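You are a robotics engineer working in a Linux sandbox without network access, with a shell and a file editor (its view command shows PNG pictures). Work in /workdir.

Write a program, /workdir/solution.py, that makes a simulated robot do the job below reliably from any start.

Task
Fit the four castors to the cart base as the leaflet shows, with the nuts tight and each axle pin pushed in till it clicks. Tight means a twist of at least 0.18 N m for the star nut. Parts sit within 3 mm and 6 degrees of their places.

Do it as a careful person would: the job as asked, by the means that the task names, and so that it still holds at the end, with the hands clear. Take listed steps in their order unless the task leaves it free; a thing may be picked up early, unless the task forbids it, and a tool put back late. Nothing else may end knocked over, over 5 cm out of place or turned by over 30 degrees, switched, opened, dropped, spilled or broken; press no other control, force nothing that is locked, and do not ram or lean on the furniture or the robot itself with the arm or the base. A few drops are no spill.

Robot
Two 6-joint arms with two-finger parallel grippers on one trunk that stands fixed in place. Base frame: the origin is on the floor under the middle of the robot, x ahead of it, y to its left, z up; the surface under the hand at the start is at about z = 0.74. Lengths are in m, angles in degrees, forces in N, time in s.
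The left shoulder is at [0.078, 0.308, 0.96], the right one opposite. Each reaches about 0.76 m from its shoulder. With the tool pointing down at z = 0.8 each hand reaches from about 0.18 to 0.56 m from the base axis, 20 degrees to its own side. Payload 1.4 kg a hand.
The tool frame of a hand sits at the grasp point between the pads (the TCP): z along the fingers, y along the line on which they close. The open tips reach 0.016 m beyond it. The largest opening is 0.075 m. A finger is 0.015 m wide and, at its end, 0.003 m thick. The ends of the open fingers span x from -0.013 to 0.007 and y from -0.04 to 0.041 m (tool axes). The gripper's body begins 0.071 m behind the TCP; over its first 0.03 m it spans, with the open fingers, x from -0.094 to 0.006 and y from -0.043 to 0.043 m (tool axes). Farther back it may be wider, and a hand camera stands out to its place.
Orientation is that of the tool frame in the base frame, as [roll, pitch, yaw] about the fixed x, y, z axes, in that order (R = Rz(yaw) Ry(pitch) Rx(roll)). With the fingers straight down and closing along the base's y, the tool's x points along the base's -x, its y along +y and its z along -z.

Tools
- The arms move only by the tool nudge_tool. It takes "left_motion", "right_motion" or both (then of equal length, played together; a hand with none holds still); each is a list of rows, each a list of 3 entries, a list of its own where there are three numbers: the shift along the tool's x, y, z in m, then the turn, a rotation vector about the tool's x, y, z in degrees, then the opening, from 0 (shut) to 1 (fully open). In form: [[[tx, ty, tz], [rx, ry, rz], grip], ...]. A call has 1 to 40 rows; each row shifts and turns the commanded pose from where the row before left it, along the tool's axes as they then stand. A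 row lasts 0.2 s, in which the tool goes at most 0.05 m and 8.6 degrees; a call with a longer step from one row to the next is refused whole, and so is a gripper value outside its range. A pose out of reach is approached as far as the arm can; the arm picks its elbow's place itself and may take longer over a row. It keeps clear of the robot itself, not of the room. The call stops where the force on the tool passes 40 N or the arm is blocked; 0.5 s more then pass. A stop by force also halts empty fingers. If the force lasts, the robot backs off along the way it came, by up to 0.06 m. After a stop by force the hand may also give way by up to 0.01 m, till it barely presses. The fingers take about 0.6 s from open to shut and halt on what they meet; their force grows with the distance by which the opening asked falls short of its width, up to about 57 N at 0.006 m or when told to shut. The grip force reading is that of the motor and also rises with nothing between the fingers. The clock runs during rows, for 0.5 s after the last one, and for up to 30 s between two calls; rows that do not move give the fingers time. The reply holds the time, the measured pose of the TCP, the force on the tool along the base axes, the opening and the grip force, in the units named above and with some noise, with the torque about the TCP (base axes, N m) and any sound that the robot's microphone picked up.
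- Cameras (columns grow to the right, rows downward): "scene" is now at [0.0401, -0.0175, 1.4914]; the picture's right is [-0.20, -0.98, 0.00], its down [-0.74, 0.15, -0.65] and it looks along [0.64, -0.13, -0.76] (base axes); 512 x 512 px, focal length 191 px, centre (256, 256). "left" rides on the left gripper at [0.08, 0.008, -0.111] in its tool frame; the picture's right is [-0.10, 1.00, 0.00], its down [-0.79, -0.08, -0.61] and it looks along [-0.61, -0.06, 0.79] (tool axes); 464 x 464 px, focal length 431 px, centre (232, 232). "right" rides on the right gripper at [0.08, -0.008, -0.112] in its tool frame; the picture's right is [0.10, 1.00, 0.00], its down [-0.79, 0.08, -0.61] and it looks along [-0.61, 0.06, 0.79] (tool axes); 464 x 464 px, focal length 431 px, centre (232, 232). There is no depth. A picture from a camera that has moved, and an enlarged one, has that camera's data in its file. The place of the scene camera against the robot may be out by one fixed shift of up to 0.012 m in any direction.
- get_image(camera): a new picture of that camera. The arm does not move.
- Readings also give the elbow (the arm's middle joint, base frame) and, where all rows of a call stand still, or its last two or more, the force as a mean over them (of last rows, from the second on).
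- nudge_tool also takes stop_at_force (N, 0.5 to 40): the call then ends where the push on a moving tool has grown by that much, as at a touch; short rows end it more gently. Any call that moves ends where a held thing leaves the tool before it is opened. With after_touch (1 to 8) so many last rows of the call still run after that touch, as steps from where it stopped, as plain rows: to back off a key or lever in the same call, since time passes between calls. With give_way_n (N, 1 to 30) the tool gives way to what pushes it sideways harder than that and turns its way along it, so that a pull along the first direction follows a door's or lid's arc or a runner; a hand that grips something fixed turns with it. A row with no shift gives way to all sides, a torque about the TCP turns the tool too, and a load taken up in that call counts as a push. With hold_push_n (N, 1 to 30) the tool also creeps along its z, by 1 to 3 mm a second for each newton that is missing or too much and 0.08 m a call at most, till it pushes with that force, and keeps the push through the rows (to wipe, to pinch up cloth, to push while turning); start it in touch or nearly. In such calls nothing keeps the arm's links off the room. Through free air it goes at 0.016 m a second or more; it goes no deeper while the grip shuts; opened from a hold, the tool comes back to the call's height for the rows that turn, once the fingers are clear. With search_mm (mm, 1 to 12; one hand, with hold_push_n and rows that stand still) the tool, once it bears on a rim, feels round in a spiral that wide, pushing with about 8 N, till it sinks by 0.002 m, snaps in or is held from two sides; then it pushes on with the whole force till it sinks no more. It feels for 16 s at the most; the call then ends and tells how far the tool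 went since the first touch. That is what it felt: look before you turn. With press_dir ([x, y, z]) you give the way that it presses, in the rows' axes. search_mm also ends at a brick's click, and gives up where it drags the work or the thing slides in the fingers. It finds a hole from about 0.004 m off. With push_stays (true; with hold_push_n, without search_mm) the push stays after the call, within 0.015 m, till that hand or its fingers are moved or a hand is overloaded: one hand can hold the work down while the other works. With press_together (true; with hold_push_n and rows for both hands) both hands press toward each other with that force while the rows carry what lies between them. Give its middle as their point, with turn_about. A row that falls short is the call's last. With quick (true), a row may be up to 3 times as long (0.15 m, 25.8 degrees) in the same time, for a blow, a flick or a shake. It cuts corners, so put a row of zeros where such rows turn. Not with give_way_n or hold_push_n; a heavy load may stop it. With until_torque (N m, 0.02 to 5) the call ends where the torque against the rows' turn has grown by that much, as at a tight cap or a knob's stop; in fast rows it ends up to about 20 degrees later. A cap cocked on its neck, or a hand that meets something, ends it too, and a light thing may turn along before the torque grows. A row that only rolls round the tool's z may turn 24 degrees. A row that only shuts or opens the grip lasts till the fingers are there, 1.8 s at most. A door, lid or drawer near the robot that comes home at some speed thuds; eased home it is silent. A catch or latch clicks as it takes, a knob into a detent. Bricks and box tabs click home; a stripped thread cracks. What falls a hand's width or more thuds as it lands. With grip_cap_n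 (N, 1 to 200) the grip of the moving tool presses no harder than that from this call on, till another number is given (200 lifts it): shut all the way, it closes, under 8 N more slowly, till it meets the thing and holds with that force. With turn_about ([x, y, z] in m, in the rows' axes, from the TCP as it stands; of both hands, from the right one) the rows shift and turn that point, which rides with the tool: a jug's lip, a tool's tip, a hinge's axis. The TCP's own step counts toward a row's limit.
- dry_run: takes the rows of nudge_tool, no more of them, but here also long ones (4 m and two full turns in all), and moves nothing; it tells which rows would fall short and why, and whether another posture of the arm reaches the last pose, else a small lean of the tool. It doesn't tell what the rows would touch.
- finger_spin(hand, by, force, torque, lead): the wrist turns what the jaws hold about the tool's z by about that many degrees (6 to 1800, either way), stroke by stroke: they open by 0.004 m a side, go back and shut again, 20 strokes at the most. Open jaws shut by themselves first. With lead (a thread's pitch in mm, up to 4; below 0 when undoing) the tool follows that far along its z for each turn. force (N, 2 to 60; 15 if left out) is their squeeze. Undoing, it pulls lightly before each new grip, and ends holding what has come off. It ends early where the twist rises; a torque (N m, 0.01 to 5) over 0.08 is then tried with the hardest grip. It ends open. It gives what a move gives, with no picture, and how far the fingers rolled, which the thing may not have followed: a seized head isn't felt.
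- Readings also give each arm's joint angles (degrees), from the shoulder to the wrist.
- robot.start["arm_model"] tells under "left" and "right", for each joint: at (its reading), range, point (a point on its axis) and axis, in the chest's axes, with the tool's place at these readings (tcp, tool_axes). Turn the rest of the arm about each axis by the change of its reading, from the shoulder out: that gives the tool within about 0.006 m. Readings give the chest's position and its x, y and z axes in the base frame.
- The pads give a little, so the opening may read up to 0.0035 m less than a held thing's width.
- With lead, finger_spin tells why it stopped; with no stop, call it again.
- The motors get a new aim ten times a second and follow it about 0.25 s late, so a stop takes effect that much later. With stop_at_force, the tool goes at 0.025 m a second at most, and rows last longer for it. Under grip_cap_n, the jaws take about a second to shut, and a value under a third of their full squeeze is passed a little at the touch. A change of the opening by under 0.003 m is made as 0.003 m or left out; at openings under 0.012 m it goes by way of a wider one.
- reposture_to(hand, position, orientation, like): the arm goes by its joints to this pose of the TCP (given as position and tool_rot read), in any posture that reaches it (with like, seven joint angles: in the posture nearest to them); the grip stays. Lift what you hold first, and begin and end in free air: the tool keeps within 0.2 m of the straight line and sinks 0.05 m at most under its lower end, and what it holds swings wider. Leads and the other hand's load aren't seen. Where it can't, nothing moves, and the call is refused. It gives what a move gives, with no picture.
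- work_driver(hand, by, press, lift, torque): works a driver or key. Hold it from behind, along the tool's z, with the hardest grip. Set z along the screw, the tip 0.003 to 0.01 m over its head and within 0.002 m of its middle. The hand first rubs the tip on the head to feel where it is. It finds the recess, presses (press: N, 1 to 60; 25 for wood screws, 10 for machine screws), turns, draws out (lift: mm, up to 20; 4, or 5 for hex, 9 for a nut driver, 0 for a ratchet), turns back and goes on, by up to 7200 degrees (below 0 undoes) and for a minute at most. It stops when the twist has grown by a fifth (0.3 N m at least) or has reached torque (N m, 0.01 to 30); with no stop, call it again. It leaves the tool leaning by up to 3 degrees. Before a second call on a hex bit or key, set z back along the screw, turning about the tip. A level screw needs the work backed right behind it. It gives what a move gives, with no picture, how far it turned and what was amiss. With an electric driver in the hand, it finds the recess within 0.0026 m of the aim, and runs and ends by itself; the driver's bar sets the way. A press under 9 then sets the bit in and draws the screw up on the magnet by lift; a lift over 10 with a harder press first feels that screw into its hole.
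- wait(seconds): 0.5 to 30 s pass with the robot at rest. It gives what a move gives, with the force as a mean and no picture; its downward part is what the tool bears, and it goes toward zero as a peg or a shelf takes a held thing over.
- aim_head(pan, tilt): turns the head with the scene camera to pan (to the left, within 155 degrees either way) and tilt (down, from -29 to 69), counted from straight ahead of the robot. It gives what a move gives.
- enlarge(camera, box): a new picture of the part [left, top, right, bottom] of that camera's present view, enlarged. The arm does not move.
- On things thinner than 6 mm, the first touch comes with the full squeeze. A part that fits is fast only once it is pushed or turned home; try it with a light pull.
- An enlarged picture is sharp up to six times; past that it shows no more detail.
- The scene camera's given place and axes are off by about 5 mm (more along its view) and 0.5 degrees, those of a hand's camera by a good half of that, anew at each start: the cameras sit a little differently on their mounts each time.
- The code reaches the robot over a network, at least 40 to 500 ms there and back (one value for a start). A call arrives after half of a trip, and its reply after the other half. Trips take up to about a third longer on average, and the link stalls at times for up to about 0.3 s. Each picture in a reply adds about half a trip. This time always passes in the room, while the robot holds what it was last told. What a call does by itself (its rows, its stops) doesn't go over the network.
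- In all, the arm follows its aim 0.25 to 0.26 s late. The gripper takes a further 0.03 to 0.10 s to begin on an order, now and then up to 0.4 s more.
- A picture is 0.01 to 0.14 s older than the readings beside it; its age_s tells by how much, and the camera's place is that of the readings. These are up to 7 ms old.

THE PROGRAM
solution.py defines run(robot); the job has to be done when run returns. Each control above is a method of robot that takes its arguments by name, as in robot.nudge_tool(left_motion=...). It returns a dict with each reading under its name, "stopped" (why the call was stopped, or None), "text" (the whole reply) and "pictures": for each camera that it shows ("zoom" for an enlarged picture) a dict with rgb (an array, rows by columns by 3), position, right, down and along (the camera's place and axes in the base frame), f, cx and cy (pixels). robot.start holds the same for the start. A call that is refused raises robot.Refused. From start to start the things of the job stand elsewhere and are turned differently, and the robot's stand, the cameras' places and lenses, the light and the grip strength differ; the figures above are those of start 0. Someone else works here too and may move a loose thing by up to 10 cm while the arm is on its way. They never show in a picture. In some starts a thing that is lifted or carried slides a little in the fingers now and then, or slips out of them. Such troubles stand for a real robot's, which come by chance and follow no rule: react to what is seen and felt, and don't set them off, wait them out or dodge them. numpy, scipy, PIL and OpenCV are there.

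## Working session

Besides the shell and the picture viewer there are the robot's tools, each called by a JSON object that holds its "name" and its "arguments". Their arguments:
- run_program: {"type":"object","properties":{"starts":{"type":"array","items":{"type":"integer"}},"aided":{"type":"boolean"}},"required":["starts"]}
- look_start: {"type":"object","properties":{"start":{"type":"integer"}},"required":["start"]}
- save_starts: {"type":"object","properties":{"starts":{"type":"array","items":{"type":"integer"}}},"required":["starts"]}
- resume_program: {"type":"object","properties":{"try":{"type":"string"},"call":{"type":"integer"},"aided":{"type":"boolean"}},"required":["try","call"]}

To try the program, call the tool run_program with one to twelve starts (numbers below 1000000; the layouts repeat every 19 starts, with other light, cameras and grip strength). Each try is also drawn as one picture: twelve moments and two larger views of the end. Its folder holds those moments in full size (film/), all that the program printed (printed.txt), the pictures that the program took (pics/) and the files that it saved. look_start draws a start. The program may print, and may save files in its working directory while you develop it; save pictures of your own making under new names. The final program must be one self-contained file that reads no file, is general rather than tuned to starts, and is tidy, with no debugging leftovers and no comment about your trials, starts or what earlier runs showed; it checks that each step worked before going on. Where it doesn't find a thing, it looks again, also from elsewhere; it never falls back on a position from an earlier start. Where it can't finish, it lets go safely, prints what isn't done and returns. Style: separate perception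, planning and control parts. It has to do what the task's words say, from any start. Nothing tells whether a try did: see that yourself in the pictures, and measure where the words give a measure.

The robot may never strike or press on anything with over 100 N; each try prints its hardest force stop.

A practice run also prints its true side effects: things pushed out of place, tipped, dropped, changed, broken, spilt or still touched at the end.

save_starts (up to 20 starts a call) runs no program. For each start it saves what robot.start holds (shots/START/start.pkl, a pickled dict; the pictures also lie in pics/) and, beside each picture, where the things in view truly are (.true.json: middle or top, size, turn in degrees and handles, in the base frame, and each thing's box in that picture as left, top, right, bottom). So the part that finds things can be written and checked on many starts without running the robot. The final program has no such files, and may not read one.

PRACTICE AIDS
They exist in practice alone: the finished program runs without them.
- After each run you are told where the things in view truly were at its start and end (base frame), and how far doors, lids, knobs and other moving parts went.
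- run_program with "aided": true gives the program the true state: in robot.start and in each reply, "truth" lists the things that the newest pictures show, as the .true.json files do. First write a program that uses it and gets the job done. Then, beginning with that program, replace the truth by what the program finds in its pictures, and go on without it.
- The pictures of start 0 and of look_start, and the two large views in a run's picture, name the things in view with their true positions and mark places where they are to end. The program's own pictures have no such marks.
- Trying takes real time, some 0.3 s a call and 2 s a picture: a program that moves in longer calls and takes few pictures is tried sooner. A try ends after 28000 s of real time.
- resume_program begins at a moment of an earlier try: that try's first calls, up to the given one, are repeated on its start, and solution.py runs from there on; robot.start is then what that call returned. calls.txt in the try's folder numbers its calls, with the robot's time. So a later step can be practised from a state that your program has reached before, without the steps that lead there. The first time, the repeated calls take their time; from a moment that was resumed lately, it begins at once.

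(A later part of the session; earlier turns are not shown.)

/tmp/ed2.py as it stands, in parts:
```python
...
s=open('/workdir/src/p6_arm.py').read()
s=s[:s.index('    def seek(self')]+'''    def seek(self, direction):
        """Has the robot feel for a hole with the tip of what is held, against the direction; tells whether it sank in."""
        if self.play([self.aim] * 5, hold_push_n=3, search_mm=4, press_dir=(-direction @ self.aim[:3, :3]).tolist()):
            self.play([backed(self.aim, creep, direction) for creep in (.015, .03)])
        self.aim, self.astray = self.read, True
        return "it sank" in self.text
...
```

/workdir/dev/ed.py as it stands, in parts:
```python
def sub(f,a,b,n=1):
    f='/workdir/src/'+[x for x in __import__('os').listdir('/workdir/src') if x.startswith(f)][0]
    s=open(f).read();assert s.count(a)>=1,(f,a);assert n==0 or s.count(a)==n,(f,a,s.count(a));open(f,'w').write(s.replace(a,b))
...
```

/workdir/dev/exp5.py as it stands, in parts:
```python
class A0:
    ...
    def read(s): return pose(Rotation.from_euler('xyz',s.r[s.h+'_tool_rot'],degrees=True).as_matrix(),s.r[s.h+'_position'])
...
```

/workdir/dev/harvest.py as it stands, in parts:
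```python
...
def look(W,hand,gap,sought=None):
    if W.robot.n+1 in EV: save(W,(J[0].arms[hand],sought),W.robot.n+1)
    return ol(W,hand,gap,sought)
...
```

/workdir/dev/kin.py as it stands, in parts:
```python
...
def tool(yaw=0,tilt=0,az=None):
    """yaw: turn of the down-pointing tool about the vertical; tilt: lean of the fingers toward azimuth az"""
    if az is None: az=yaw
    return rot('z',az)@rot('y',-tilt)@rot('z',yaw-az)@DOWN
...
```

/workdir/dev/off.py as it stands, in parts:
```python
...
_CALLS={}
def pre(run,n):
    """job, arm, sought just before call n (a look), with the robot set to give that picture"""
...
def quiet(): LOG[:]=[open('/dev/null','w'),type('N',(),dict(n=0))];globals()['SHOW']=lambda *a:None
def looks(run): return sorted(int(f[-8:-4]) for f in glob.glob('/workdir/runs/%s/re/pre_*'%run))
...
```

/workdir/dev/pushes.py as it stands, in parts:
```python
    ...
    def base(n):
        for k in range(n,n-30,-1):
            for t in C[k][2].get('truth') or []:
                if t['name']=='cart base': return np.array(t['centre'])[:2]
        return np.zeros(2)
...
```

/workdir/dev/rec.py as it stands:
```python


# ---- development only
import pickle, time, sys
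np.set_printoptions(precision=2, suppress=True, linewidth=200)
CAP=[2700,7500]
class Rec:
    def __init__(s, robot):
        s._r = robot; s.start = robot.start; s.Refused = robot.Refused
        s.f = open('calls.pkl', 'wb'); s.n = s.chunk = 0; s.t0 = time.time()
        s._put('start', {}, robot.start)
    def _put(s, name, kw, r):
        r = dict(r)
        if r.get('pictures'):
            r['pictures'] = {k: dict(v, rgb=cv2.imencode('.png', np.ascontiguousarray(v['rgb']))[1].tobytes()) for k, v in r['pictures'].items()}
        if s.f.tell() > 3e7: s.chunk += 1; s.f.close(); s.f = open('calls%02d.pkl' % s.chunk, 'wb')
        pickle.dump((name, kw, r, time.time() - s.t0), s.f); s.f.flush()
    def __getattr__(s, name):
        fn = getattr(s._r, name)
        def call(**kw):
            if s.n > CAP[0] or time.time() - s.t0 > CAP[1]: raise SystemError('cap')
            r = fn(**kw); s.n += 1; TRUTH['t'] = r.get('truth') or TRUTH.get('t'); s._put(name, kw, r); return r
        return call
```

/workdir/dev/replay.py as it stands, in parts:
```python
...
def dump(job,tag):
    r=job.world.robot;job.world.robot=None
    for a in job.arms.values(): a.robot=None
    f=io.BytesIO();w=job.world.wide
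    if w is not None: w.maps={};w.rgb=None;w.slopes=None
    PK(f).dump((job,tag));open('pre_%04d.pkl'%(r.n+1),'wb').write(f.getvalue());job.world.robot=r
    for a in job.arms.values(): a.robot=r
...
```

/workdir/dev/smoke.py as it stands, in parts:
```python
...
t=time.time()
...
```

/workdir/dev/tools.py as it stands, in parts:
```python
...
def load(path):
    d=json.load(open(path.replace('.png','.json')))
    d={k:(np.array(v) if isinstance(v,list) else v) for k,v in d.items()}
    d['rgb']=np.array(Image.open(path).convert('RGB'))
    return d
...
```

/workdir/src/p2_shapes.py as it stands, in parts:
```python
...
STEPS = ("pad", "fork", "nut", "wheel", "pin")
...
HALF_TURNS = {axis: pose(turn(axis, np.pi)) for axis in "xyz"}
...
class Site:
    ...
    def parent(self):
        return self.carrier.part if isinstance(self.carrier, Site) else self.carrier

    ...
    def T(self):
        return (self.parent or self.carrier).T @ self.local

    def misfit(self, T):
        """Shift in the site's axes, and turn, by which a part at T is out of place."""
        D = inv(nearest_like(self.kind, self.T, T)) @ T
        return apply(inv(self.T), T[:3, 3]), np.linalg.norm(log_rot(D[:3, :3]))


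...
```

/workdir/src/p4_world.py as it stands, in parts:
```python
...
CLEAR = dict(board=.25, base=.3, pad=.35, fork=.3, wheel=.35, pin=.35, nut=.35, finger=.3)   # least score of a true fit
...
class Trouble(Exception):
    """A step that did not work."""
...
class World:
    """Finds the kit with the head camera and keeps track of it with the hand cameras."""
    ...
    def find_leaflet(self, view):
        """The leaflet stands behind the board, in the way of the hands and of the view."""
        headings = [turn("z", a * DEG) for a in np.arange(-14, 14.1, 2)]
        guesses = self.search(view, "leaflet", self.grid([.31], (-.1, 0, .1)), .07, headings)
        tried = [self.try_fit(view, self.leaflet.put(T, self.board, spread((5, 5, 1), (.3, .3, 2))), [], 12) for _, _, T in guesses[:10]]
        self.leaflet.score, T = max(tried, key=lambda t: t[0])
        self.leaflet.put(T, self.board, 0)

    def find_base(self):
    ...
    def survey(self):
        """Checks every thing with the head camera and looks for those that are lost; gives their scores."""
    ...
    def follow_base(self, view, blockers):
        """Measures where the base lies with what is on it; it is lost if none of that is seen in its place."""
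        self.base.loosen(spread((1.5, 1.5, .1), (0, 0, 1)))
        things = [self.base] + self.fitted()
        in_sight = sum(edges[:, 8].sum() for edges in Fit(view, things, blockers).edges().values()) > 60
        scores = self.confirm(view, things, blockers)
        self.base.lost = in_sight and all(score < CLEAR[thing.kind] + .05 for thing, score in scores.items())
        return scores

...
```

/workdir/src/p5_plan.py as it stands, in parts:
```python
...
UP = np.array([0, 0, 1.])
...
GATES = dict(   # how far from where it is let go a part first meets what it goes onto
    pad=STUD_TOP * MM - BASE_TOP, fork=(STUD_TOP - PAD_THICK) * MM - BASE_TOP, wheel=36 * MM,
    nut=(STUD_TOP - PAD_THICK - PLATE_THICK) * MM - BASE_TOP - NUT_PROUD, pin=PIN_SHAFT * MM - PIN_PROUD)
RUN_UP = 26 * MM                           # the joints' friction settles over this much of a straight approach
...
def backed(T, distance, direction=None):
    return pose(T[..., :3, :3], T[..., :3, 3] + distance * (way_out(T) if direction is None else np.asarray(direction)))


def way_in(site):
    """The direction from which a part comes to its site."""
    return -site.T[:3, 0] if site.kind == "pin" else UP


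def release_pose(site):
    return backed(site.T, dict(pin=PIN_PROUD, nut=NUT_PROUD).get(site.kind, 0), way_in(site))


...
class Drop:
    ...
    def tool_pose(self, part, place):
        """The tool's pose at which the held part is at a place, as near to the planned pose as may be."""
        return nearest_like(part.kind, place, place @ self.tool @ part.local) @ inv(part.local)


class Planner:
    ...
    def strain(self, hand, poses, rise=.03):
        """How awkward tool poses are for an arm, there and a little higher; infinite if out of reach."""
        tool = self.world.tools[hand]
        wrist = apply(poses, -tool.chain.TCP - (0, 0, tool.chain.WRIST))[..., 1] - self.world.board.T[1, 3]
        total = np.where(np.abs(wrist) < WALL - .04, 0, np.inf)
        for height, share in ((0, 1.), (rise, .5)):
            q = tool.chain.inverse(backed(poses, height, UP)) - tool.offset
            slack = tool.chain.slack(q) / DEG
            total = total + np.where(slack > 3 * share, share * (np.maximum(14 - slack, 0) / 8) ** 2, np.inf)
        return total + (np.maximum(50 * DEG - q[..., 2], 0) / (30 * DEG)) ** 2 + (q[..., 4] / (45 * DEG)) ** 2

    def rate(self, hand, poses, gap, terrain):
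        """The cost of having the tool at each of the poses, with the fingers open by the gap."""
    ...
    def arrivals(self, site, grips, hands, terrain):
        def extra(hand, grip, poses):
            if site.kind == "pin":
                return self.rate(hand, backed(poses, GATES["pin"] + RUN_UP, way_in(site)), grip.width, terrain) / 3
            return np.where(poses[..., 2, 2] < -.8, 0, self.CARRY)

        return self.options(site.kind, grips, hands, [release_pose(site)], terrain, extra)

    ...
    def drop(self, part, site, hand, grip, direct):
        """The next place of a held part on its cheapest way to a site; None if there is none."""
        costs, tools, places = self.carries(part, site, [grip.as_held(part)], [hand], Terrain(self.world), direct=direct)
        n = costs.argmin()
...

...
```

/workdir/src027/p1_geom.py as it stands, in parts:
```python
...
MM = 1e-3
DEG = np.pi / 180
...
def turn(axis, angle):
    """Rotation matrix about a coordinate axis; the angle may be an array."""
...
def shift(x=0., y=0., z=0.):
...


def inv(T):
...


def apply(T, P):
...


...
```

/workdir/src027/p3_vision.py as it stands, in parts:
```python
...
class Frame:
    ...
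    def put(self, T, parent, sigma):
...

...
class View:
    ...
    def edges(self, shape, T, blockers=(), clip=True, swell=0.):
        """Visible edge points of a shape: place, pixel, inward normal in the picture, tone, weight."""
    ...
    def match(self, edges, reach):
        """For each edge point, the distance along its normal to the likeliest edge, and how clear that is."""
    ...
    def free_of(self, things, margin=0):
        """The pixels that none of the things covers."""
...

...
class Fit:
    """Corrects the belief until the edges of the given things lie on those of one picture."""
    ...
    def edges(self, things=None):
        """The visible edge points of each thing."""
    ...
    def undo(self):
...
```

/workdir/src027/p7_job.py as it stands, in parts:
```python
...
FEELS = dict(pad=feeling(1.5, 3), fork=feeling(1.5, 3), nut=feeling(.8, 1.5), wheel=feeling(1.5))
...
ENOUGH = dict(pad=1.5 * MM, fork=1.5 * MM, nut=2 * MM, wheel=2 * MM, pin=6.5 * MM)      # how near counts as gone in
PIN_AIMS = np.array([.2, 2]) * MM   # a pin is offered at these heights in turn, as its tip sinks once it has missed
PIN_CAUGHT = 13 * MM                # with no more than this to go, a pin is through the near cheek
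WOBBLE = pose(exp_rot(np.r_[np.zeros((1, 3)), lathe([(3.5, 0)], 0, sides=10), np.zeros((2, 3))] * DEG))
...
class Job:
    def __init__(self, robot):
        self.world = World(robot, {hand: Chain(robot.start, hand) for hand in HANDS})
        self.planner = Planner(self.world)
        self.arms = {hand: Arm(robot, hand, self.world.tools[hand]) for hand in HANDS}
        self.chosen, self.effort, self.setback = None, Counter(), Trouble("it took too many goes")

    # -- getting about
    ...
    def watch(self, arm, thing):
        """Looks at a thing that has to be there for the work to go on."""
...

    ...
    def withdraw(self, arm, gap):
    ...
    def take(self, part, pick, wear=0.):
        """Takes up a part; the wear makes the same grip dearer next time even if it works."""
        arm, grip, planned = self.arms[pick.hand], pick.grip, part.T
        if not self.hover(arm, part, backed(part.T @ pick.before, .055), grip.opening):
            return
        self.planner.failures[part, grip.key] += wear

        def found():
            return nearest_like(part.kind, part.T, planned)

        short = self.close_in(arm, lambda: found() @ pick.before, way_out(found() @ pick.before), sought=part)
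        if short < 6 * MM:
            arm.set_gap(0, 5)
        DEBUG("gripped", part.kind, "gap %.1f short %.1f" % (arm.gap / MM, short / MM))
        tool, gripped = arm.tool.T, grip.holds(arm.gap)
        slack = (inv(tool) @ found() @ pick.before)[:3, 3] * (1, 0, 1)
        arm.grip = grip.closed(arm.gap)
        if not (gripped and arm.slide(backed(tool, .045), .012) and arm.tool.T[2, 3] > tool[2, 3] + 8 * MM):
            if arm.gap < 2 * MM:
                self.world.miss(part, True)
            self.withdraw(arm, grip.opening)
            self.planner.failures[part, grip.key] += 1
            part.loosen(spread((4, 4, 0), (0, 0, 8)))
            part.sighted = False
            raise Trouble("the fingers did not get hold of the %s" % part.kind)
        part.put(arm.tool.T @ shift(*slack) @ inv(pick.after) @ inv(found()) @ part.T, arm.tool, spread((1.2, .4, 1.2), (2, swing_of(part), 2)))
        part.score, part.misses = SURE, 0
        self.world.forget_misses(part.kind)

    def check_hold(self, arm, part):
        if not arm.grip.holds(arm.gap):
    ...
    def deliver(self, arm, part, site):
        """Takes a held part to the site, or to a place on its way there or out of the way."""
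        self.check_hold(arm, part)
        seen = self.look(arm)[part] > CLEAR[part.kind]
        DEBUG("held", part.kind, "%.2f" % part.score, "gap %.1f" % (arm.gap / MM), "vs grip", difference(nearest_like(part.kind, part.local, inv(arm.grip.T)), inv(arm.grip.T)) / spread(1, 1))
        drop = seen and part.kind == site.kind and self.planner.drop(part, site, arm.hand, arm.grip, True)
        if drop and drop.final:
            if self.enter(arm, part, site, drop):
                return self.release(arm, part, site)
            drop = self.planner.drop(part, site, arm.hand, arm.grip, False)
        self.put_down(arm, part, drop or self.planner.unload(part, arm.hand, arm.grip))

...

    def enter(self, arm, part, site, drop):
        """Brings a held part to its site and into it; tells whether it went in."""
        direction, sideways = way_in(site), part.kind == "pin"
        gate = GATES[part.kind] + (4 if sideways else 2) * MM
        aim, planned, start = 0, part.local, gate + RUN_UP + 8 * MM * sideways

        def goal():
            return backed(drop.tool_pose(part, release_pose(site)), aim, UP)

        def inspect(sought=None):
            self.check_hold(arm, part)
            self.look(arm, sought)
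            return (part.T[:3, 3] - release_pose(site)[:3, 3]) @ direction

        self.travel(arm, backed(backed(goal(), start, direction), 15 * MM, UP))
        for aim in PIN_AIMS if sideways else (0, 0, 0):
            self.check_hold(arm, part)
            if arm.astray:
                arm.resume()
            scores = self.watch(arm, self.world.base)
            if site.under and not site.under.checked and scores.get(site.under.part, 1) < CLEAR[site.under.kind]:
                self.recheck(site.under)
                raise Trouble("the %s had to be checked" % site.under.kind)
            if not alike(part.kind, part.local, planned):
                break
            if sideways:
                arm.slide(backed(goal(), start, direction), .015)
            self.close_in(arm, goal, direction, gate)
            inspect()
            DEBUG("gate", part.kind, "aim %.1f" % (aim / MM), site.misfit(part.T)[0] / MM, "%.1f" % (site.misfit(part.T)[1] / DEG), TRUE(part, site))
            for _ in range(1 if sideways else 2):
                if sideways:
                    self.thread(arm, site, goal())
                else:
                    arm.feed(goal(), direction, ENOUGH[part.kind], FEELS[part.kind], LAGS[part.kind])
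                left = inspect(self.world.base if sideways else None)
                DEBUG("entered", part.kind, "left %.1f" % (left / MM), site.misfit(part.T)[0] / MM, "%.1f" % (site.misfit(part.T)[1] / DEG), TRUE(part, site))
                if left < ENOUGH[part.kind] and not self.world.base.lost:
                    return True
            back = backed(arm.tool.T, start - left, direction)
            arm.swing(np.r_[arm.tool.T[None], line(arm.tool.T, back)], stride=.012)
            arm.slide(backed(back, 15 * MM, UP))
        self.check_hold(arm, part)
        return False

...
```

```bash
cd /workdir && python3 - <<'E'
exec(open('/workdir/dev/ed.py').read())
sub('p4','''        self.leaflet.score, T = max(tried, key=lambda t: t[0])
        self.leaflet.put(T, self.board, 0)
''','''        self.leaflet.put(max(tried, key=lambda t: t[0])[1] @ shift(-4 * MM), self.board, 0)
''')
sub('p4','''it is lost if none of that is seen in its place."""''','''it is lost if most of that is not seen in its place."""''')
sub('p4','''in_sight and all(score < CLEAR[thing.kind] + .05 for thing, score in scores.items())''','''in_sight and np.median(list(scores.values()) or 0) < CLEAR["base"]''')
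# across limit
sub('p5','''            total = total + np.where(slack > 3 * share, share * (np.maximum(14 - slack, 0) / 8) ** 2, np.inf)
''','''            total = total + np.where(slack > 3 * share, share * (np.maximum(14 - slack, 0) / 8) ** 2, np.inf)
        across = -np.sign(tool.chain.root[1]) * q[..., 0] / DEG   # reaching across, the arm comes near the trunk
        total = total + np.where(across < 68, (np.maximum(across - 56, 0) / 8) ** 2, np.inf)
''')
sub('p5','''        def extra(hand, grip, poses):
            if site.kind == "pin":
                return self.rate(hand, backed(poses, GATES["pin"] + RUN_UP, way_in(site)), grip.width, terrain) / 3
            return np.where(poses[..., 2, 2] < -.8, 0, self.CARRY)
''','''        def extra(hand, grip, poses):
            failed = self.failures[site, hand, grip.key]
            if site.kind == "pin":
                return failed + self.rate(hand, backed(poses, GATES["pin"] + RUN_UP, way_in(site)), grip.width, terrain) / 3
            return failed + np.where(poses[..., 2, 2] < -.8, 0, self.CARRY)
''')
sub('p7','''        if drop and drop.final:
            if self.enter''','''        if drop and drop.final:
            self.planner.failures[site, arm.hand, arm.grip.key] += 2
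            if self.enter''')
# varied aims
sub('p7','''PIN_AIMS = np.array([.2, 2]) * MM   # a pin is offered at these heights in turn, as its tip sinks once it has missed
''','''PIN_AIMS = np.outer((.2, 2), UP) * MM   # a pin is offered at these heights in turn, as its tip sinks once it has missed
''')
sub('p7','''        aim, planned, start = 0, part.local, gate + RUN_UP + 8 * MM * sideways

        def goal():
            return backed(drop.tool_pose(part, release_pose(site)), aim, UP)
''','''        aim, planned, start = np.zeros(3), part.local, gate + RUN_UP + 8 * MM * sideways

        def goal():
            return backed(drop.tool_pose(part, release_pose(site)), 1, aim)
''')
sub('p7','''        for aim in PIN_AIMS if sideways else (0, 0, 0):
''','''        for aim in PIN_AIMS if sideways else (self.next_aim(site) for _ in range(3)):
''')
sub('p7','''"aim %.1f" % (aim / MM)''','''aim / MM''')
sub('p7','''            back = backed(arm.tool.T, start - left, direction)
''','''            self.refusals[site] += 1
            back = backed(arm.tool.T, start - left, direction)
''')
sub('p7','''    def enter(self, arm, part, site, drop):''','''    def next_aim(self, site):
        """Where a part is offered from above: right over its place, or all round it once it has been refused twice."""
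        count = self.refusals[site]
        return turn("z", 137.5 * DEG * count)[:, 0] * np.linalg.norm(FEELS[site.kind][3]) * (count > 1)

    def enter(self, arm, part, site, drop):''')
sub('p7','''        self.chosen, self.effort, self.setback = None, Counter(), Trouble("it took too many goes")
''','''        self.effort, self.refusals = Counter(), Counter()
        self.chosen, self.setback = None, Trouble("it took too many goes")
''')
# nut checks
sub('p7','''                self.withdraw(arm, grip.opening)
                if self.look(arm, nut)[nut] < CLEAR["nut"]:
                    self.undo(site, False)
                raise Trouble("the nut was not in sight")
''','''                self.withdraw(arm, grip.opening)
                self.watch(arm, self.world.base)
                if self.look(arm, nut)[nut] < CLEAR["nut"]:
                    self.undo(site, False)
                raise Trouble("the nut was not in sight")
            if site.misfit(nut.T)[0][2] < -3 * MM:   # only upside down do its lobes come so low
                nut.put(nut.T @ shift(z=22 * MM) @ HALF_TURNS["x"], self.world.base, 0)
                self.withdraw(arm, grip.opening)
                self.undo(site, True)
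''')
E
sed -i 's/CAP=\[2700,7500\]/CAP=[3200,9000]/' dev/rec.py
grep -n "def shift" -A3 src/p1_geom.py; cat dev/harvest.py; cat dev/smoke.py
```

```text
37:def shift(x=0., y=0., z=0.):
38-    return pose(p=(x, y, z))
39-
40-
"""replays runs with the source they ran with; saves the state before each look or survey that searched"""
import os,sys
exec(open('/workdir/dev/off.py').read());exec(open('/workdir/dev/rep.py').read())
exec(open('/workdir/dev/main.py').read().split('def run(')[0])
SHOW=lambda *a:0
ol,osv=World.look,World.survey;J=[None]
def save(W,tag,n):
    job=J[0];r=W.robot;W.robot=None
    for a in job.arms.values(): a.robot=None
    f=io.BytesIO();keep=W.wide.rgb,W.preview.rgb;W.wide.rgb=W.preview.rgb=None;W.wide.maps={};W.wide.slopes=None
    PK(f).dump((job,tag));W.wide.rgb,W.preview.rgb=keep
    open('/workdir/runs/%s/re/pre_%04d.pkl'%(RUN,n),'wb').write(f.getvalue())
    W.robot=r
    for a in job.arms.values(): a.robot=r
def look(W,hand,gap,sought=None):
    if W.robot.n+1 in EV: save(W,(J[0].arms[hand],sought),W.robot.n+1)
    return ol(W,hand,gap,sought)
def survey(W):
    if W.robot.n+4 in EV and W.wide: save(W,None,W.robot.n+1)
    return osv(W)
World.look,World.survey=look,survey
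for RUN in sys.argv[1:]:
    os.makedirs('runs/%s/re'%RUN,exist_ok=True);t0=time.time()
    EV=set(marks(RUN,'adopt'));cks=ckpts(RUN)
    for a,b in zip(cks,cks[1:]+[10**6]):
        ev=[n for n in EV if a<n<=b]
        if not ev: continue
        job,R=resume(RUN,a,max(ev));J[0]=job;LOG[:]=[open('/dev/null','w'),R]
        try: job.assemble()
        except (Done,Trouble): pass
        if R.n<max(ev): print(RUN,'diverged',a,R.n,max(ev),flush=True)
    print(RUN,len(EV),len(looks(RUN)),'%.0f s'%(time.time()-t0),flush=True)
"""smoke.py RUN: the whole job from the first checkpoint on an ideal robot with no pictures"""
exec(open('/workdir/dev/off.py').read());exec(open('/workdir/dev/rep.py').read())
run_=sys.argv[1];job=state(run_,ckpts(run_)[0]);W=job.world
class Ideal:
    class Refused(Exception): pass
    def __init__(s): s.n=0;s.T={h:a.aim for h,a in job.arms.items()};s.gap={h:a.gap for h,a in job.arms.items()};s.turns=0;s.rows=0
    def reply(s,stopped=None,text=''):
        s.n+=1;r=dict(stopped=stopped,text=text)
        for h in HANDS: r.update({h+'_position':s.T[h][:3,3],h+'_tool_rot':Rotation.from_matrix(s.T[h][:3,:3]).as_euler('xyz',degrees=True),h+'_finger_gap':s.gap[h],h+'_wrist_torque':[0,0,.5],h+'_joint angles':[0]*7})
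        return r
    def reposture_to(s,hand,position,orientation,like): return s.reply()
    def nudge_tool(s,**k):
        for h in HANDS:
            rows=k.get(h+'_motion',[]);s.rows+=len(rows);assert len(rows)<=40
            for t,r,g in rows:
                assert np.linalg.norm(t)<=.05 and np.linalg.norm(r)<=8.6 and 0<=g<=1,(t,r,g)
                s.T[h]=s.T[h]@pose(exp_rot(np.array(r)*DEG),t);s.gap[h]=max(g*.075,WIDTH[0] if g<.7 or WIDTH[0]>.05 else 0)
        if 'until_torque' in k:
            s.turns+=1
            if s.turns%4==0: return s.reply('torque')
        return s.reply(text='snap')
WIDTH=[0]
R=Ideal();W.robot=R
for a in job.arms.values(): a.robot=R;a.astray=True;a.posture=[0]*7
LOG[:]=[open('/tmp/smoke.txt','w'),R]
def look(s,hand,gap,sought=None):
    R.n+=1
    if sought: sought.sighted=True
    if sought in s.fitted('nut') and R.turns%4==0 and R.turns>look.t: look.t=R.turns;sought.put(next(x for x in s.sites if x.part is sought).T,s.base,0)
    return {t:.8 for t in s.standing()+[s.held(hand)] if t}
look.t=0;World.look=look;World.survey=lambda s:{t:.4 if t.kind=='fork' else .8 for t in s.standing()}
take=Job.take
def take2(s,part,pick,*a): WIDTH[0]=pick.grip.width-.001;return take(s,part,pick,*a)
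Job.take=take2
sq=Job.squeeze
def sq2(s,site): WIDTH[0]=.045;return sq(s,site)
Job.squeeze=sq2
t=time.time()
try: job.assemble()
except Trouble as e: print('FAILED',e)
job.stand_down();print(run_,SUMMARY(job),sum(job.effort.values()),'goes',R.n,'calls',R.rows,'rows %.0f s'%(time.time()-t))
print(''.join(l for l in open('/tmp/smoke.txt') if 'TROUBLE' in l)[:800],end='')
```

```bash
cd /workdir && cat > dev/t46.py <<'E'
"""features of all weighed hypotheses in the harvested events"""
import os,sys;os.environ['SRC']='src027'
exec(open('/workdir/dev/off.py').read());exec(open('/workdir/dev/rep.py').read())
quiet();ow=World.weigh;oa=World.adopt;REC=[];CUR=[None]
def wg(s,view,thing,T,blockers,propped=False):
    sc,U=ow(s,view,thing,T,blockers,propped)
    if thing in s.parts and sc>.15:
        keep=thing.anchor;thing.anchor=inv(thing.parent.T)@U
        e=Fit(view,[thing],blockers).edges().get(thing);whole=view.edges(thing.shape,U,clip=False);thing.anchor=keep
        if e is not None:
            d,c=view.match(e,2);h=c*np.exp(-.5*(d/.8)**2)
            ij=tuple(e[:,4:2:-1].astype(int).T)
            key=id(view),len(blockers)
            if key not in CUR[0]['free']: CUR[0]['free'][key]=[view.free_of([b for b in blockers if b.kind in STEPS+('finger',) and b is not thing],m) for m in (2,)]
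            free=CUR[0]['free'][key][0][ij]
            CUR[0]['h'].append(dict(sc=sc,T=U,near=view.near,hit=h.astype('f4'),w=e[:,8].astype('f4'),nrm=e[:,5:7].astype('f4'),free=free,whole=whole[:,8].sum(),nw=len(whole),propped=propped,mid=apply(U,thing.shape.centre),dist=np.linalg.norm(view.camera.T[:3,3]-U[:3,3])))
    return sc,U
def ad(s,things,guesses,blockers=(),leeway=.1,lenience=0.,tries=4):
    CUR[0]=dict(run=RUN,n=N,kind=things[0].kind,count=len(things),h=[],free={},last=[t.middle for t in things if t.parent],leeway=leeway,lenience=lenience,known=[p.middle for p in s.parts if p.kind==things[0].kind and p not in things and not p.lost],base=s.base.middle,mir=list(s.mirages))
    r=oa(s,things,guesses,blockers,leeway,lenience,tries)
    CUR[0].pop('free');CUR[0]['got']=[t.middle for t in things if not t.lost]
    C=_CALLS[RUN];tr=[(abs(k-N),C[k][2]['truth']) for k in range(max(0,N-3),min(len(C),N+5)) if C[k][2].get('truth')]
    CUR[0]['truth']=min(tr,key=lambda t:t[0])[1] if tr else None
    if things[0] in s.parts: REC.append(CUR[0])
    return r
World.weigh=wg;World.adopt=ad
for RUN in sys.argv[2:]:
    for N in looks(RUN):
        job,arm,sought=pre(RUN,N)
        try: job.world.look(arm.hand,arm.gap,sought) if arm else job.world.survey()
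        except Exception as e: print(RUN,N,repr(e))
pickle.dump(REC,open('/tmp/feat%s.pkl'%sys.argv[1],'wb'));print(len(REC))
E
(time python3 dev/t46.py a 027_start{126,122,123,124,125,127} > /tmp/fa.log 2>&1 &) ; time python3 dev/t46.py b 027_start{133,128,129,130,131,132} ; sleep 20; cat /tmp/fa.log
```

```text
96
75
real	7m56.536s
user	7m57.884s
sys	0m1.866s

real	8m13.362s
user	8m3.001s
sys	0m1.502s
```

```bash
cd /workdir && cat > dev/t47.py <<'E'
import pickle,numpy as np
np.set_printoptions(precision=2,suppress=True,linewidth=200)
R=pickle.load(open('/tmp/feata.pkl','rb'))+pickle.load(open('/tmp/featb.pkl','rb'))
N={'cart base':'base','bumper pad':'pad','castor fork':'fork','castor wheel':'wheel','axle pin':'pin','star nut':'nut'}
def feats(h):
    w,hit,n,fr=h['w'],h['hit'],h['nrm'],h['free']
    raw=(w*hit).sum()/w.sum();share=len(w)/h['nw'];own=fr.sum()/h['nw']
    a=np.arange(6)*np.pi/6;D=(n@np.array([np.cos(a),np.sin(a)]))**4*w[:,None]
    dirs=(D*hit[:,None]).sum(0)/w.sum()
    rawown=(w*hit*fr).sum()/max(1e-9,(w*fr).sum())
    return raw,share,own,rawown,dirs.min()/.375,w.sum()
def spots(e):
    out=[]
    for h in sorted(e['h'],key=lambda h:-h['sc']):
        for s in out:
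            if np.linalg.norm((s[0]['mid']-h['mid'])[:2])<.02: s.append(h);break
        else: out.append([h])
    return out
def label(e,h):
    if not e['truth']: return '?'
    t=[x for x in e['truth'] if N.get(x['name'])==e['kind']]
    b=[x for x in e['truth'] if N.get(x['name'])=='base']
    off=np.array(b[0]['centre'])-e['base'] if b else np.zeros(3)
    if np.linalg.norm(off)>.04: off=np.zeros(3)
    d=min([np.linalg.norm((np.array(x['centre'])-off-h['mid'])[:2]) for x in t]+[9])
    return 'T' if d<.017 else 'f' if len(t)==4 else '?%d'%len(t)
if __name__=='__main__':
  for e in R:
    S=[s for s in spots(e) if s[0]['sc']>.36]
    if not S: continue
    print(e['run'][-3:],e['n'],e['kind'],'near' if S[0][0]['near'] else 'head',' | '.join('%s %.2f (%.2f %.2f) r%.2f s%.1f o%.1f ro%.2f d%.2f n%d'%(label(e,s[0]),s[0]['sc'],*s[0]['mid'][:2],*feats(s[0])) for s in S[:2]))
E
python3 dev/t47.py | cut -c1-150 | head -120
```

```text
126 699 fork near f 0.62 (0.32 0.00) r0.59 s0.4 o0.3 ro0.51 d0.01 n84 | T 0.52 (0.39 -0.01) r0.52 s1.0 o1.0 ro0.52 d0.23 n246
126 737 fork head f 0.48 (0.40 0.12) r0.49 s0.9 o0.8 ro0.50 d0.06 n224 | T 0.47 (0.39 -0.01) r0.47 s0.8 o0.7 ro0.46 d0.18 n211
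126 742 fork near f 0.45 (0.51 0.05) r0.42 s0.8 o0.7 ro0.48 d0.03 n141 | f 0.45 (0.49 0.04) r0.45 s0.8 o0.5 ro0.56 d0.04 n175
126 747 fork near T 0.48 (0.39 -0.01) r0.48 s1.0 o0.9 ro0.49 d0.20 n237 | f 0.39 (0.50 0.02) r0.39 s0.6 o0.5 ro0.41 d0.04 n100
126 857 fork near T 0.46 (0.43 -0.01) r0.54 s0.7 o0.7 ro0.54 d0.15 n173 | T 0.44 (0.52 -0.12) r0.43 s0.6 o0.0 ro0.00 d0.01 n80
126 899 fork near f 0.56 (0.31 0.07) r0.54 s0.7 o0.6 ro0.59 d0.02 n94 | f 0.41 (0.31 0.09) r0.48 s0.4 o0.4 ro0.48 d0.01 n94
126 901 fork head f 0.51 (0.38 0.12) r0.51 s0.9 o0.7 ro0.56 d0.07 n222 | f 0.46 (0.39 0.16) r0.44 s1.0 o1.0 ro0.43 d0.13 n144
126 906 fork near f 0.64 (0.39 0.16) r0.72 s0.6 o0.6 ro0.72 d0.32 n74
126 930 fork head f 0.49 (0.41 0.12) r0.49 s0.9 o0.8 ro0.48 d0.06 n223 | f 0.39 (0.36 0.12) r0.46 s1.0 o0.6 ro0.52 d0.09 n237
126 935 fork near f 0.38 (0.41 0.13) r0.38 s0.8 o0.6 ro0.40 d0.14 n123
126 938 fork near f 0.61 (0.32 0.20) r0.61 s0.6 o0.6 ro0.61 d0.01 n80 | f 0.59 (0.44 0.16) r0.60 s0.5 o0.5 ro0.60 d0.00 n106
126 954 fork near f 0.39 (0.30 0.26) r0.38 s0.6 o0.6 ro0.38 d0.01 n104
126 958 fork head T 0.55 (0.43 -0.05) r0.55 s1.0 o0.9 ro0.55 d0.30 n252 | f 0.46 (0.39 0.16) r0.44 s1.0 o0.9 ro0.41 d0.13 n144
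126 963 fork near f 0.59 (0.35 0.09) r0.65 s0.4 o0.0 ro0.00 d0.33 n63 | f 0.43 (0.38 0.16) r0.43 s1.0 o1.0 ro0.43 d0.01 n239
126 972 fork near f 0.39 (0.36 0.69) r0.33 s1.0 o1.0 ro0.33 d0.16 n233 | f 0.38 (0.30 0.09) r0.73 s0.3 o0.3 ro0.76 d0.44 n30
126 975 fork near f 0.41 (0.29 0.16) r0.41 s1.0 o1.0 ro0.41 d0.04 n148 | f 0.37 (0.31 0.14) r0.46 s0.8 o0.8 ro0.46 d0.06 n131
126 977 fork head f 0.49 (0.39 0.16) r0.46 s1.0 o1.0 ro0.44 d0.12 n150 | f 0.45 (0.30 0.08) r0.45 s0.9 o0.9 ro0.45 d0.07 n189
126 985 fork near f 0.50 (0.33 0.02) r0.46 s0.4 o0.4 ro0.46 d0.00 n83 | f 0.48 (0.34 0.13) r0.48 s0.7 o0.1 ro0.26 d0.15 n90
126 1004 fork near f 0.63 (0.39 0.16) r0.63 s0.6 o0.6 ro0.63 d0.37 n72 | f 0.50 (0.32 0.07) r0.50 s0.7 o0.6 ro0.54 d0.13 n98
126 1011 fork near f 0.55 (0.39 0.16) r0.54 s0.7 o0.6 ro0.54 d0.03 n85 | f 0.42 (0.46 0.10) r0.38 s0.8 o0.2 ro0.06 d0.11 n141
126 1025 fork near f 0.55 (0.46 0.11) r0.63 s0.7 o0.2 ro0.08 d0.05 n94
126 1027 fork head T 0.57 (0.50 0.09) r0.57 s1.0 o0.0 ro0.00 d0.49 n263 | f 0.50 (0.38 0.12) r0.50 s0.9 o0.6 ro0.54 d0.07 n222
126 1032 fork near f 0.40 (0.46 0.14) r0.40 s0.6 o0.2 ro0.05 d0.06 n127
126 1035 fork near f 0.58 (0.35 0.20) r0.58 s0.7 o0.7 ro0.58 d0.23 n112 | f 0.48 (0.31 0.08) r0.48 s0.8 o0.3 ro0.03 d0.03 n179
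126 1051 fork near f 0.49 (0.34 0.09) r0.70 s0.3 o0.0 ro0.00 d0.10 n44 | f 0.48 (0.34 0.11) r0.48 s0.5 o0.2 ro0.44 d0.22 n71
126 1059 fork near f 0.41 (0.23 1.56) r0.30 s1.0 o1.0 ro0.30 d0.03 n142 | f 0.38 (0.37 0.84) r0.36 s1.0 o1.0 ro0.36 d0.13 n223
126 1063 fork near f 0.54 (0.38 0.16) r0.54 s0.8 o0.8 ro0.54 d0.01 n191 | f 0.37 (0.34 0.09) r0.36 s1.0 o0.4 ro0.34 d0.16 n135
126 1065 fork head f 0.46 (0.41 0.16) r0.46 s1.0 o1.0 ro0.45 d0.06 n143 | f 0.40 (0.39 0.16) r0.41 s1.0 o1.0 ro0.40 d0.11 n144
126 1070 fork near f 0.46 (0.44 0.10) r0.48 s0.5 o0.1 ro0.04 d0.02 n107
126 1073 fork near f 0.51 (0.60 0.11) r0.67 s0.5 o0.5 ro0.67 d0.05 n73 | f 0.47 (0.49 0.04) r0.47 s0.7 o0.4 ro0.55 d0.06 n119
126 1081 fork near f 0.56 (0.51 -0.08) r0.56 s0.6 o0.0 ro0.12 d0.04 n152 | T 0.52 (0.43 -0.05) r0.51 s0.9 o0.6 ro0.51 d0.30 n196
122 576 fork head T 0.68 (0.58 0.26) r0.68 s1.0 o1.0 ro0.68 d0.50 n259 | f 0.45 (0.56 0.30) r0.45 s0.9 o0.9 ro0.45 d0.34 n230
122 581 fork near T 0.67 (0.50 0.21) r0.67 s0.5 o0.5 ro0.67 d0.31 n136 | f 0.39 (0.50 0.24) r0.39 s0.7 o0.7 ro0.39 d0.04 n151
122 626 nut near T 0.47 (0.42 -0.44) r0.41 s1.0 o1.0 ro0.41 d0.33 n94
122 885 nut near ?2 0.57 (0.55 -0.27) r0.58 s0.5 o0.2 ro0.44 d0.48 n39 | ?2 0.51 (0.52 -0.42) r0.43 s1.0 o1.0 ro0.43 d0.34 n94
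123 273 pad near T 0.74 (0.59 0.34) r0.73 s0.8 o0.8 ro0.73 d0.39 n99 | f 0.36 (0.59 0.32) r0.36 s1.0 o1.0 ro0.36 d0.08 n128
123 1099 nut near ?2 0.49 (0.38 -0.27) r0.48 s0.5 o0.2 ro0.43 d0.30 n40 | T 0.47 (0.41 -0.40) r0.38 s1.0 o1.0 ro0.38 d0.31 n103
123 1218 nut near ?2 0.53 (0.69 -0.39) r0.61 s1.0 o1.0 ro0.61 d0.43 n107
123 1261 nut near ?2 0.66 (0.42 -0.07) r0.65 s1.0 o1.0 ro0.65 d0.57 n112
123 1411 wheel head T 0.72 (0.40 -0.23) r0.72 s1.0 o1.0 ro0.72 d0.62 n113 | f 0.65 (0.33 0.11) r0.53 s0.7 o0.5 ro0.70 d0.08 n46
123 1487 wheel near T 0.50 (0.43 0.03) r0.45 s1.0 o0.7 ro0.53 d0.42 n113
123 1496 wheel near T 0.52 (0.43 0.04) r0.52 s1.0 o1.0 ro0.53 d0.43 n111 | f 0.37 (0.36 -0.11) r0.37 s0.6 o0.0 ro0.00 d0.04 n67
124 198 pad near T 0.57 (0.70 0.44) r0.67 s0.7 o0.7 ro0.67 d0.27 n92
124 230 pad near T 0.75 (0.52 0.42) r0.72 s0.8 o0.8 ro0.72 d0.45 n101
124 232 pad near T 0.53 (0.52 0.42) r0.52 s0.8 o0.8 ro0.52 d0.38 n101
124 851 nut near T 0.50 (0.47 -0.39) r0.48 s1.0 o1.0 ro0.48 d0.23 n105 | ?2 0.40 (0.50 -0.38) r0.39 s1.0 o1.0 ro0.39 d0.07 n117
124 856 nut near ?2 0.42 (0.47 -0.23) r0.43 s0.5 o0.2 ro0.41 d0.11 n49 | ?2 0.36 (0.47 -0.26) r0.36 s1.0 o0.6 ro0.25 d0.22 n103
124 859 nut head ?2 0.75 (0.32 0.58) r0.75 s0.5 o0.5 ro0.75 d0.06 n49 | T 0.62 (0.47 -0.39) r0.72 s1.0 o1.0 ro0.72 d0.62 n100
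124 864 nut near T 0.50 (0.47 -0.39) r0.51 s1.0 o1.0 ro0.51 d0.19 n113 | ?2 0.43 (0.44 -0.38) r0.41 s1.0 o1.0 ro0.41 d0.07 n117
124 866 nut near T 0.53 (0.47 -0.39) r0.51 s1.0 o1.0 ro0.51 d0.43 n101
124 868 nut near T 0.51 (0.47 -0.39) r0.51 s1.0 o1.0 ro0.51 d0.22 n109 | ?2 0.42 (0.44 -0.39) r0.39 s1.0 o1.0 ro0.39 d0.07 n118
124 870 nut near T 0.59 (0.47 -0.39) r0.58 s1.0 o1.0 ro0.58 d0.52 n101
124 872 nut near ?2 0.50 (0.38 -0.38) r0.49 s0.9 o0.9 ro0.49 d0.01 n87 | T 0.48 (0.47 -0.39) r0.47 s1.0 o1.0 ro0.47 d0.25 n103
124 877 nut near ?2 0.42 (0.51 -0.39) r0.39 s0.9 o0.9 ro0.39 d0.01 n101 | ?2 0.40 (0.47 -0.26) r0.41 s0.9 o0.5 ro0.27 d0.34 n97
124 1034 nut near T 0.46 (0.52 -0.30) r0.42 s1.0 o1.0 ro0.42 d0.30 n104 | ?2 0.39 (0.48 -0.25) r0.44 s0.9 o0.3 ro0.14 d0.11 n97
125 487 nut near T 0.47 (0.42 -0.48) r0.41 s1.0 o1.0 ro0.41 d0.29 n107 | ?2 0.42 (0.50 -0.48) r0.42 s0.9 o0.8 ro0.44 d0.07 n96
125 492 nut near ?2 0.49 (0.37 -0.48) r0.47 s1.0 o1.0 ro0.47 d0.12 n110 | T 0.49 (0.42 -0.48) r0.43 s1.0 o1.0 ro0.43 d0.29 n103
125 769 nut near ?2 0.46 (0.57 -0.45) r0.40 s1.0 o1.0 ro0.40 d0.31 n94
125 774 nut near ?2 0.48 (0.57 -0.45) r0.40 s1.0 o1.0 ro0.40 d0.27 n100 | ?2 0.44 (0.50 -0.47) r0.44 s0.9 o0.9 ro0.44 d0.02 n88
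125 1236 wheel head T 0.61 (0.35 0.13) r0.61 s0.7 o0.2 ro0.60 d0.56 n79
125 1246 wheel near T 0.49 (0.35 0.13) r0.40 s0.7 o0.4 ro0.25 d0.32 n74
127 311 pad near T 0.78 (0.56 0.35) r0.78 s0.9 o0.0 ro0.00 d0.30 n112 | f 0.52 (0.56 0.38) r0.51 s0.7 o0.1 ro0.12 d0.02 n90
127 502 pad near T 0.49 (0.45 0.34) r0.49 s0.8 o0.8 ro0.49 d0.36 n109
127 504 pad near T 0.68 (0.56 0.35) r0.71 s0.9 o0.0 ro0.00 d0.24 n116 | f 0.53 (0.56 0.37) r0.52 s0.7 o0.1 ro0.03 d0.02 n93
127 754 pad near T 0.74 (0.59 0.37) r0.74 s0.9 o0.9 ro0.74 d0.41 n124 | f 0.44 (0.59 0.39) r0.43 s0.8 o0.8 ro0.43 d0.02 n99
127 868 fork near T 0.49 (0.38 -0.01) r0.49 s1.0 o1.0 ro0.49 d0.22 n251 | f 0.42 (0.33 -0.02) r0.42 s0.8 o0.8 ro0.42 d0.06 n173
127 1242 fork near T 0.49 (0.38 -0.01) r0.49 s1.0 o1.0 ro0.49 d0.24 n242
127 1466 nut near T 0.62 (0.34 -0.46) r0.62 s1.0 o1.0 ro0.62 d0.56 n103
127 1740 nut near ?2 0.52 (0.44 -0.27) r0.47 s1.0 o1.0 ro0.47 d0.37 n97
127 1920 nut near ?2 0.53 (0.45 -0.41) r0.50 s1.0 o1.0 ro0.50 d0.33 n101 | ?2 0.36 (0.48 -0.34) r0.41 s0.8 o0.3 ro0.35 d0.24 n72
127 2329 pin near ?1 0.54 (0.47 -0.33) r0.33 s0.9 o0.9 ro0.33 d0.29 n46
133 453 fork near f 0.62 (0.31 0.14) r0.70 s0.5 o0.5 ro0.70 d0.01 n107 | f 0.52 (0.31 0.17) r0.59 s0.4 o0.4 ro0.59 d0.00 n79
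133 481 fork near T 0.48 (0.41 -0.04) r0.47 s1.0 o1.0 ro0.47 d0.21 n241 | f 0.40 (0.48 0.01) r0.49 s0.4 o0.1 ro0.01 d0.03 n69
133 490 fork near f 0.54 (0.34 0.01) r0.83 s0.3 o0.0 ro0.00 d0.37 n49 | T 0.51 (0.41 -0.04) r0.51 s1.0 o1.0 ro0.51 d0.24 n251
133 621 fork near T 0.46 (0.49 -0.19) r0.47 s0.7 o0.0 ro0.00 d0.24 n174 | T 0.46 (0.41 -0.04) r0.46 s1.0 o1.0 ro0.46 d0.21 n244
133 630 fork near f 0.55 (0.34 0.01) r0.84 s0.3 o0.0 ro0.00 d0.38 n51 | T 0.50 (0.41 -0.04) r0.49 s1.0 o1.0 ro0.49 d0.21 n251
133 664 fork near f 0.52 (0.31 0.14) r0.49 s1.0 o1.0 ro0.49 d0.02 n134 | f 0.44 (0.31 0.21) r0.41 s0.4 o0.4 ro0.41 d0.00 n74
133 667 fork head T 0.68 (0.38 0.17) r0.71 s1.0 o1.0 ro0.71 d0.54 n270 | f 0.58 (0.33 0.14) r0.58 s0.5 o0.5 ro0.58 d0.03 n118
133 672 fork near T 0.53 (0.38 0.17) r0.48 s1.0 o1.0 ro0.48 d0.30 n249 | f 0.40 (0.31 0.08) r0.48 s0.9 o0.9 ro0.49 d0.02 n119
133 836 nut near T 0.42 (0.54 -0.45) r0.34 s1.0 o1.0 ro0.34 d0.29 n101
133 852 nut head T 0.72 (0.55 -0.41) r0.72 s1.0 o1.0 ro0.72 d0.59 n100 | ?2 0.46 (0.48 -0.04) r0.50 s1.0 o0.5 ro0.59 d0.12 n118
133 857 nut near T 0.44 (0.55 -0.41) r0.36 s1.0 o1.0 ro0.36 d0.31 n100
133 1135 wheel near T 0.63 (0.40 -0.08) r0.60 s1.0 o0.9 ro0.63 d0.52 n110
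133 1152 nut near ?2 0.39 (0.63 -0.29) r0.42 s0.9 o0.9 ro0.42 d0.17 n75
133 1154 nut head ?3 0.65 (0.42 0.53) r0.74 s0.5 o0.5 ro0.74 d0.15 n46
133 1168 nut near ?2 0.47 (0.45 -0.00) r0.54 s0.7 o0.1 ro0.03 d0.03 n61
133 1172 nut near ?2 0.44 (0.46 0.01) r0.52 s1.0 o0.0 ro0.00 d0.02 n82 | ?2 0.39 (0.46 -0.02) r0.46 s1.0 o0.0 ro0.00 d0.03 n102
133 1177 nut near ?2 0.42 (0.46 0.02) r0.47 s0.9 o0.1 ro0.00 d0.02 n89 | ?2 0.38 (0.46 -0.01) r0.44 s1.0 o0.2 ro0.01 d0.04 n87
133 1186 nut near ?2 0.38 (0.46 0.04) r0.46 s1.0 o0.2 ro0.00 d0.09 n81
133 1188 nut head ?3 0.67 (0.42 0.53) r0.74 s0.5 o0.5 ro0.74 d0.18 n47
133 1193 nut near ?2 0.45 (0.47 0.03) r0.53 s1.0 o0.0 ro0.00 d0.07 n99
133 1196 nut near ?2 0.39 (0.46 0.04) r0.44 s1.0 o0.0 ro0.00 d0.11 n106
133 1213 nut near ?2 0.36 (0.46 0.03) r0.61 s1.0 o0.0 ro0.00 d0.02 n102
133 1232 nut head ?3 0.67 (0.42 0.53) r0.74 s0.5 o0.5 ro0.74 d0.15 n46 | ?3 0.36 (0.65 0.35) r0.35 s1.0 o1.0 ro0.35 d0.11 n113
133 1251 nut near ?2 0.38 (0.58 0.35) r0.45 s0.8 o0.8 ro0.45 d0.00 n81
133 1264 nut near ?2 0.36 (0.40 0.08) r0.36 s1.0 o1.0 ro0.36 d0.02 n110
133 1267 nut near ?2 0.47 (0.46 -0.16) r0.54 s0.9 o0.1 ro0.00 d0.21 n100
133 1272 nut head ?3 0.68 (0.42 0.53) r0.74 s0.5 o0.5 ro0.74 d0.16 n46
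133 1277 nut near ?2 0.39 (0.47 -0.04) r0.44 s1.0 o0.0 ro0.00 d0.08 n85
133 1282 nut head ?3 0.65 (0.42 0.53) r0.74 s0.5 o0.5 ro0.74 d0.16 n46
133 1287 nut near ?2 0.41 (0.49 -0.05) r0.40 s0.9 o0.5 ro0.28 d0.11 n83
133 1290 nut near T 0.50 (0.50 -0.16) r0.57 s0.9 o0.0 ro0.00 d0.44 n97 | ?2 0.39 (0.49 -0.12) r0.41 s1.0 o0.3 ro0.18 d0.28 n88
133 1292 nut head ?2 0.67 (0.42 0.53) r0.75 s0.5 o0.5 ro0.75 d0.17 n46
133 1303 nut near T 0.58 (0.49 -0.02) r0.68 s1.0 o0.0 ro0.00 d0.61 n111
133 1309 nut near ?2 0.43 (0.48 -0.05) r0.45 s0.8 o0.2 ro0.10 d0.05 n64
133 1328 nut near T 0.58 (0.49 -0.02) r0.66 s0.9 o0.0 ro0.00 d0.58 n91
133 1331 nut head ?2 0.68 (0.42 0.53) r0.76 s0.5 o0.5 ro0.76 d0.16 n45
133 1349 nut near ?2 0.41 (0.50 -0.05) r0.59 s0.6 o0.1 ro0.23 d0.21 n76
128 354 pad near T 0.52 (0.56 0.34) r0.51 s1.0 o1.0 ro0.51 d0.39 n131
128 493 fork near T 0.46 (0.38 -0.03) r0.46 s1.0 o1.0 ro0.46 d0.21 n244 | f 0.38 (0.31 -0.01) r0.34 s0.4 o0.2 ro0.37 d0.01 n75
128 502 fork near T 0.49 (0.38 -0.03) r0.49 s1.0 o1.0 ro0.49 d0.24 n251
128 514 fork head T 0.56 (0.43 -0.08) r0.56 s1.0 o1.0 ro0.56 d0.46 n263
128 524 fork near T 0.51 (0.42 -0.08) r0.51 s1.0 o1.0 ro0.51 d0.16 n241
128 569 fork near T 0.53 (0.47 0.21) r0.34 s1.0 o1.0 ro0.34 d0.21 n237 | f 0.38 (0.47 0.26) r0.26 s0.7 o0.7 ro0.26 d0.05 n179
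128 1004 nut near T 0.48 (0.53 -0.49) r0.46 s1.0 o1.0 ro0.46 d0.28 n102 | ?2 0.38 (0.61 -0.39) r0.41 s0.7 o0.0 ro0.52 d0.24 n61
128 1006 nut near T 0.46 (0.53 -0.49) r0.30 s1.0 o1.0 ro0.30 d0.25 n116
128 1011 nut near T 0.45 (0.53 -0.49) r0.45 s1.0 o1.0 ro0.45 d0.38 n116
128 1306 wheel near T 0.52 (0.46 -0.26) r0.46 s0.9 o0.8 ro0.51 d0.43 n100
128 1317 wheel head T 0.76 (0.50 -0.29) r0.75 s1.0 o1.0 ro0.75 d0.64 n113 | f 0.67 (0.32 0.09) r0.66 s0.3 o0.3 ro0.66 d0.10 n30
128 1425 wheel near T 0.53 (0.51 -0.29) r0.53 s1.0 o1.0 ro0.53 d0.46 n116
```

```bash
cd /workdir && cat > dev/t48.py <<'E'
exec(open('/workdir/dev/t47.py').read().split('if __name__')[0])
US=dict(pad=125,fork=250,nut=103,wheel=113,pin=50)
def new(e,h,A=.35,B=.3,C=.7):
    raw,share,own,ro,d,n=feats(h)
    old=min(1,2*share) if h['near'] else 1
    return h['sc']/old*min(1,n/US[e['kind']]/C)*min(1,A+d/B)
for name,f in [('old',lambda e,h:h['sc'])]+[(str(p),lambda e,h,p=p:new(e,h,*p)) for p in [(.35,.3,.7),(.4,.25,.7),(.3,.35,.7),(.35,.3,.8)]]:
    T=[];F=[];bad=[]
    for e in R:
        H=[h for h in e['h'] if all(np.linalg.norm((h['mid']-k)[:2])>.022 for k in e['known']) and h['sc']>.25]
        t=max([f(e,h) for h in H if label(e,h)=='T'],default=0)
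        tm=[h['mid'] for h in H if label(e,h)=='T']
        o=[(f(e,h),h) for h in H if label(e,h)!='T' and all(np.linalg.norm((h['mid']-k)[:2])>.025 for k in tm)]
        b,hb=max(o,key=lambda x:x[0],default=(0,None));thr=.35 if e['kind']=='fork' else .4
        if t: T.append(t-thr)
        if b>thr and b>t-.03: bad.append('%s:%d %s %s %.2f>%.2f (%.2f %.2f)'%(e['run'][-3:],e['n'],e['kind'],label(e,hb),b,t,*hb['mid'][:2]))
    T=np.array(T);print(name,'true',len(T),'below thr',(T<0).sum(),'other wins',len(bad))
    if name.startswith('(0.35, 0.3, 0.7'): print('\n'.join(bad))
E
python3 dev/t48.py
```

```text
old true 71 below thr 2 other wins 81
(0.35, 0.3, 0.7) true 71 below thr 3 other wins 32
126:901 fork f 0.40>0.00 (0.33 0.09)
126:1011 fork f 0.36>0.00 (0.47 0.09)
126:1027 fork f 0.36>0.00 (0.48 0.11)
126:1035 fork f 0.37>0.00 (0.35 0.20)
126:1065 fork f 0.39>0.00 (0.34 0.08)
122:885 nut ?2 0.51>0.00 (0.52 -0.42)
123:1218 nut ?2 0.53>0.00 (0.69 -0.39)
123:1261 nut ?2 0.66>0.00 (0.42 -0.07)
124:877 nut ?2 0.40>0.40 (0.47 -0.26)
125:769 nut ?2 0.46>0.00 (0.57 -0.45)
125:774 nut ?2 0.48>0.00 (0.57 -0.45)
127:1740 nut ?2 0.52>0.00 (0.44 -0.27)
127:1920 nut ?2 0.53>0.00 (0.45 -0.41)
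127:2329 pin ?1 0.54>0.00 (0.47 -0.33)
133:1188 nut ?3 0.43>0.00 (0.42 0.53)
133:1267 nut ?2 0.47>0.00 (0.46 -0.16)
133:1349 nut ?2 0.41>0.00 (0.50 -0.05)
128:1612 pin ?1 0.55>0.00 (0.47 -0.34)
128:1752 pin ?1 0.53>0.00 (0.63 -0.35)
130:251 pin ?1 0.79>0.71 (0.56 -0.29)
130:726 nut ?2 0.40>0.00 (0.38 -0.29)
130:731 nut ?2 0.43>0.00 (0.49 -0.44)
130:862 nut ?2 0.53>0.00 (0.50 -0.44)
130:864 nut ?2 0.60>0.00 (0.50 -0.44)
130:1117 nut ?2 0.54>0.00 (0.34 0.08)
130:1120 nut ?2 0.41>0.00 (0.36 -0.19)
130:1122 nut ?2 0.42>0.00 (0.34 0.06)
130:1127 nut ?2 0.55>0.00 (0.34 0.08)
130:1155 nut ?2 0.52>0.00 (0.38 -0.33)
130:1348 nut ?2 0.68>0.00 (0.38 -0.33)
131:805 nut ?2 0.43>0.00 (0.52 -0.46)
132:1687 pin ?1 0.72>0.00 (0.63 -0.30)
(0.4, 0.25, 0.7) true 71 below thr 2 other wins 44
(0.3, 0.35, 0.7) true 71 below thr 4 other wins 26
(0.35, 0.3, 0.8) true 71 below thr 5 other wins 29
```

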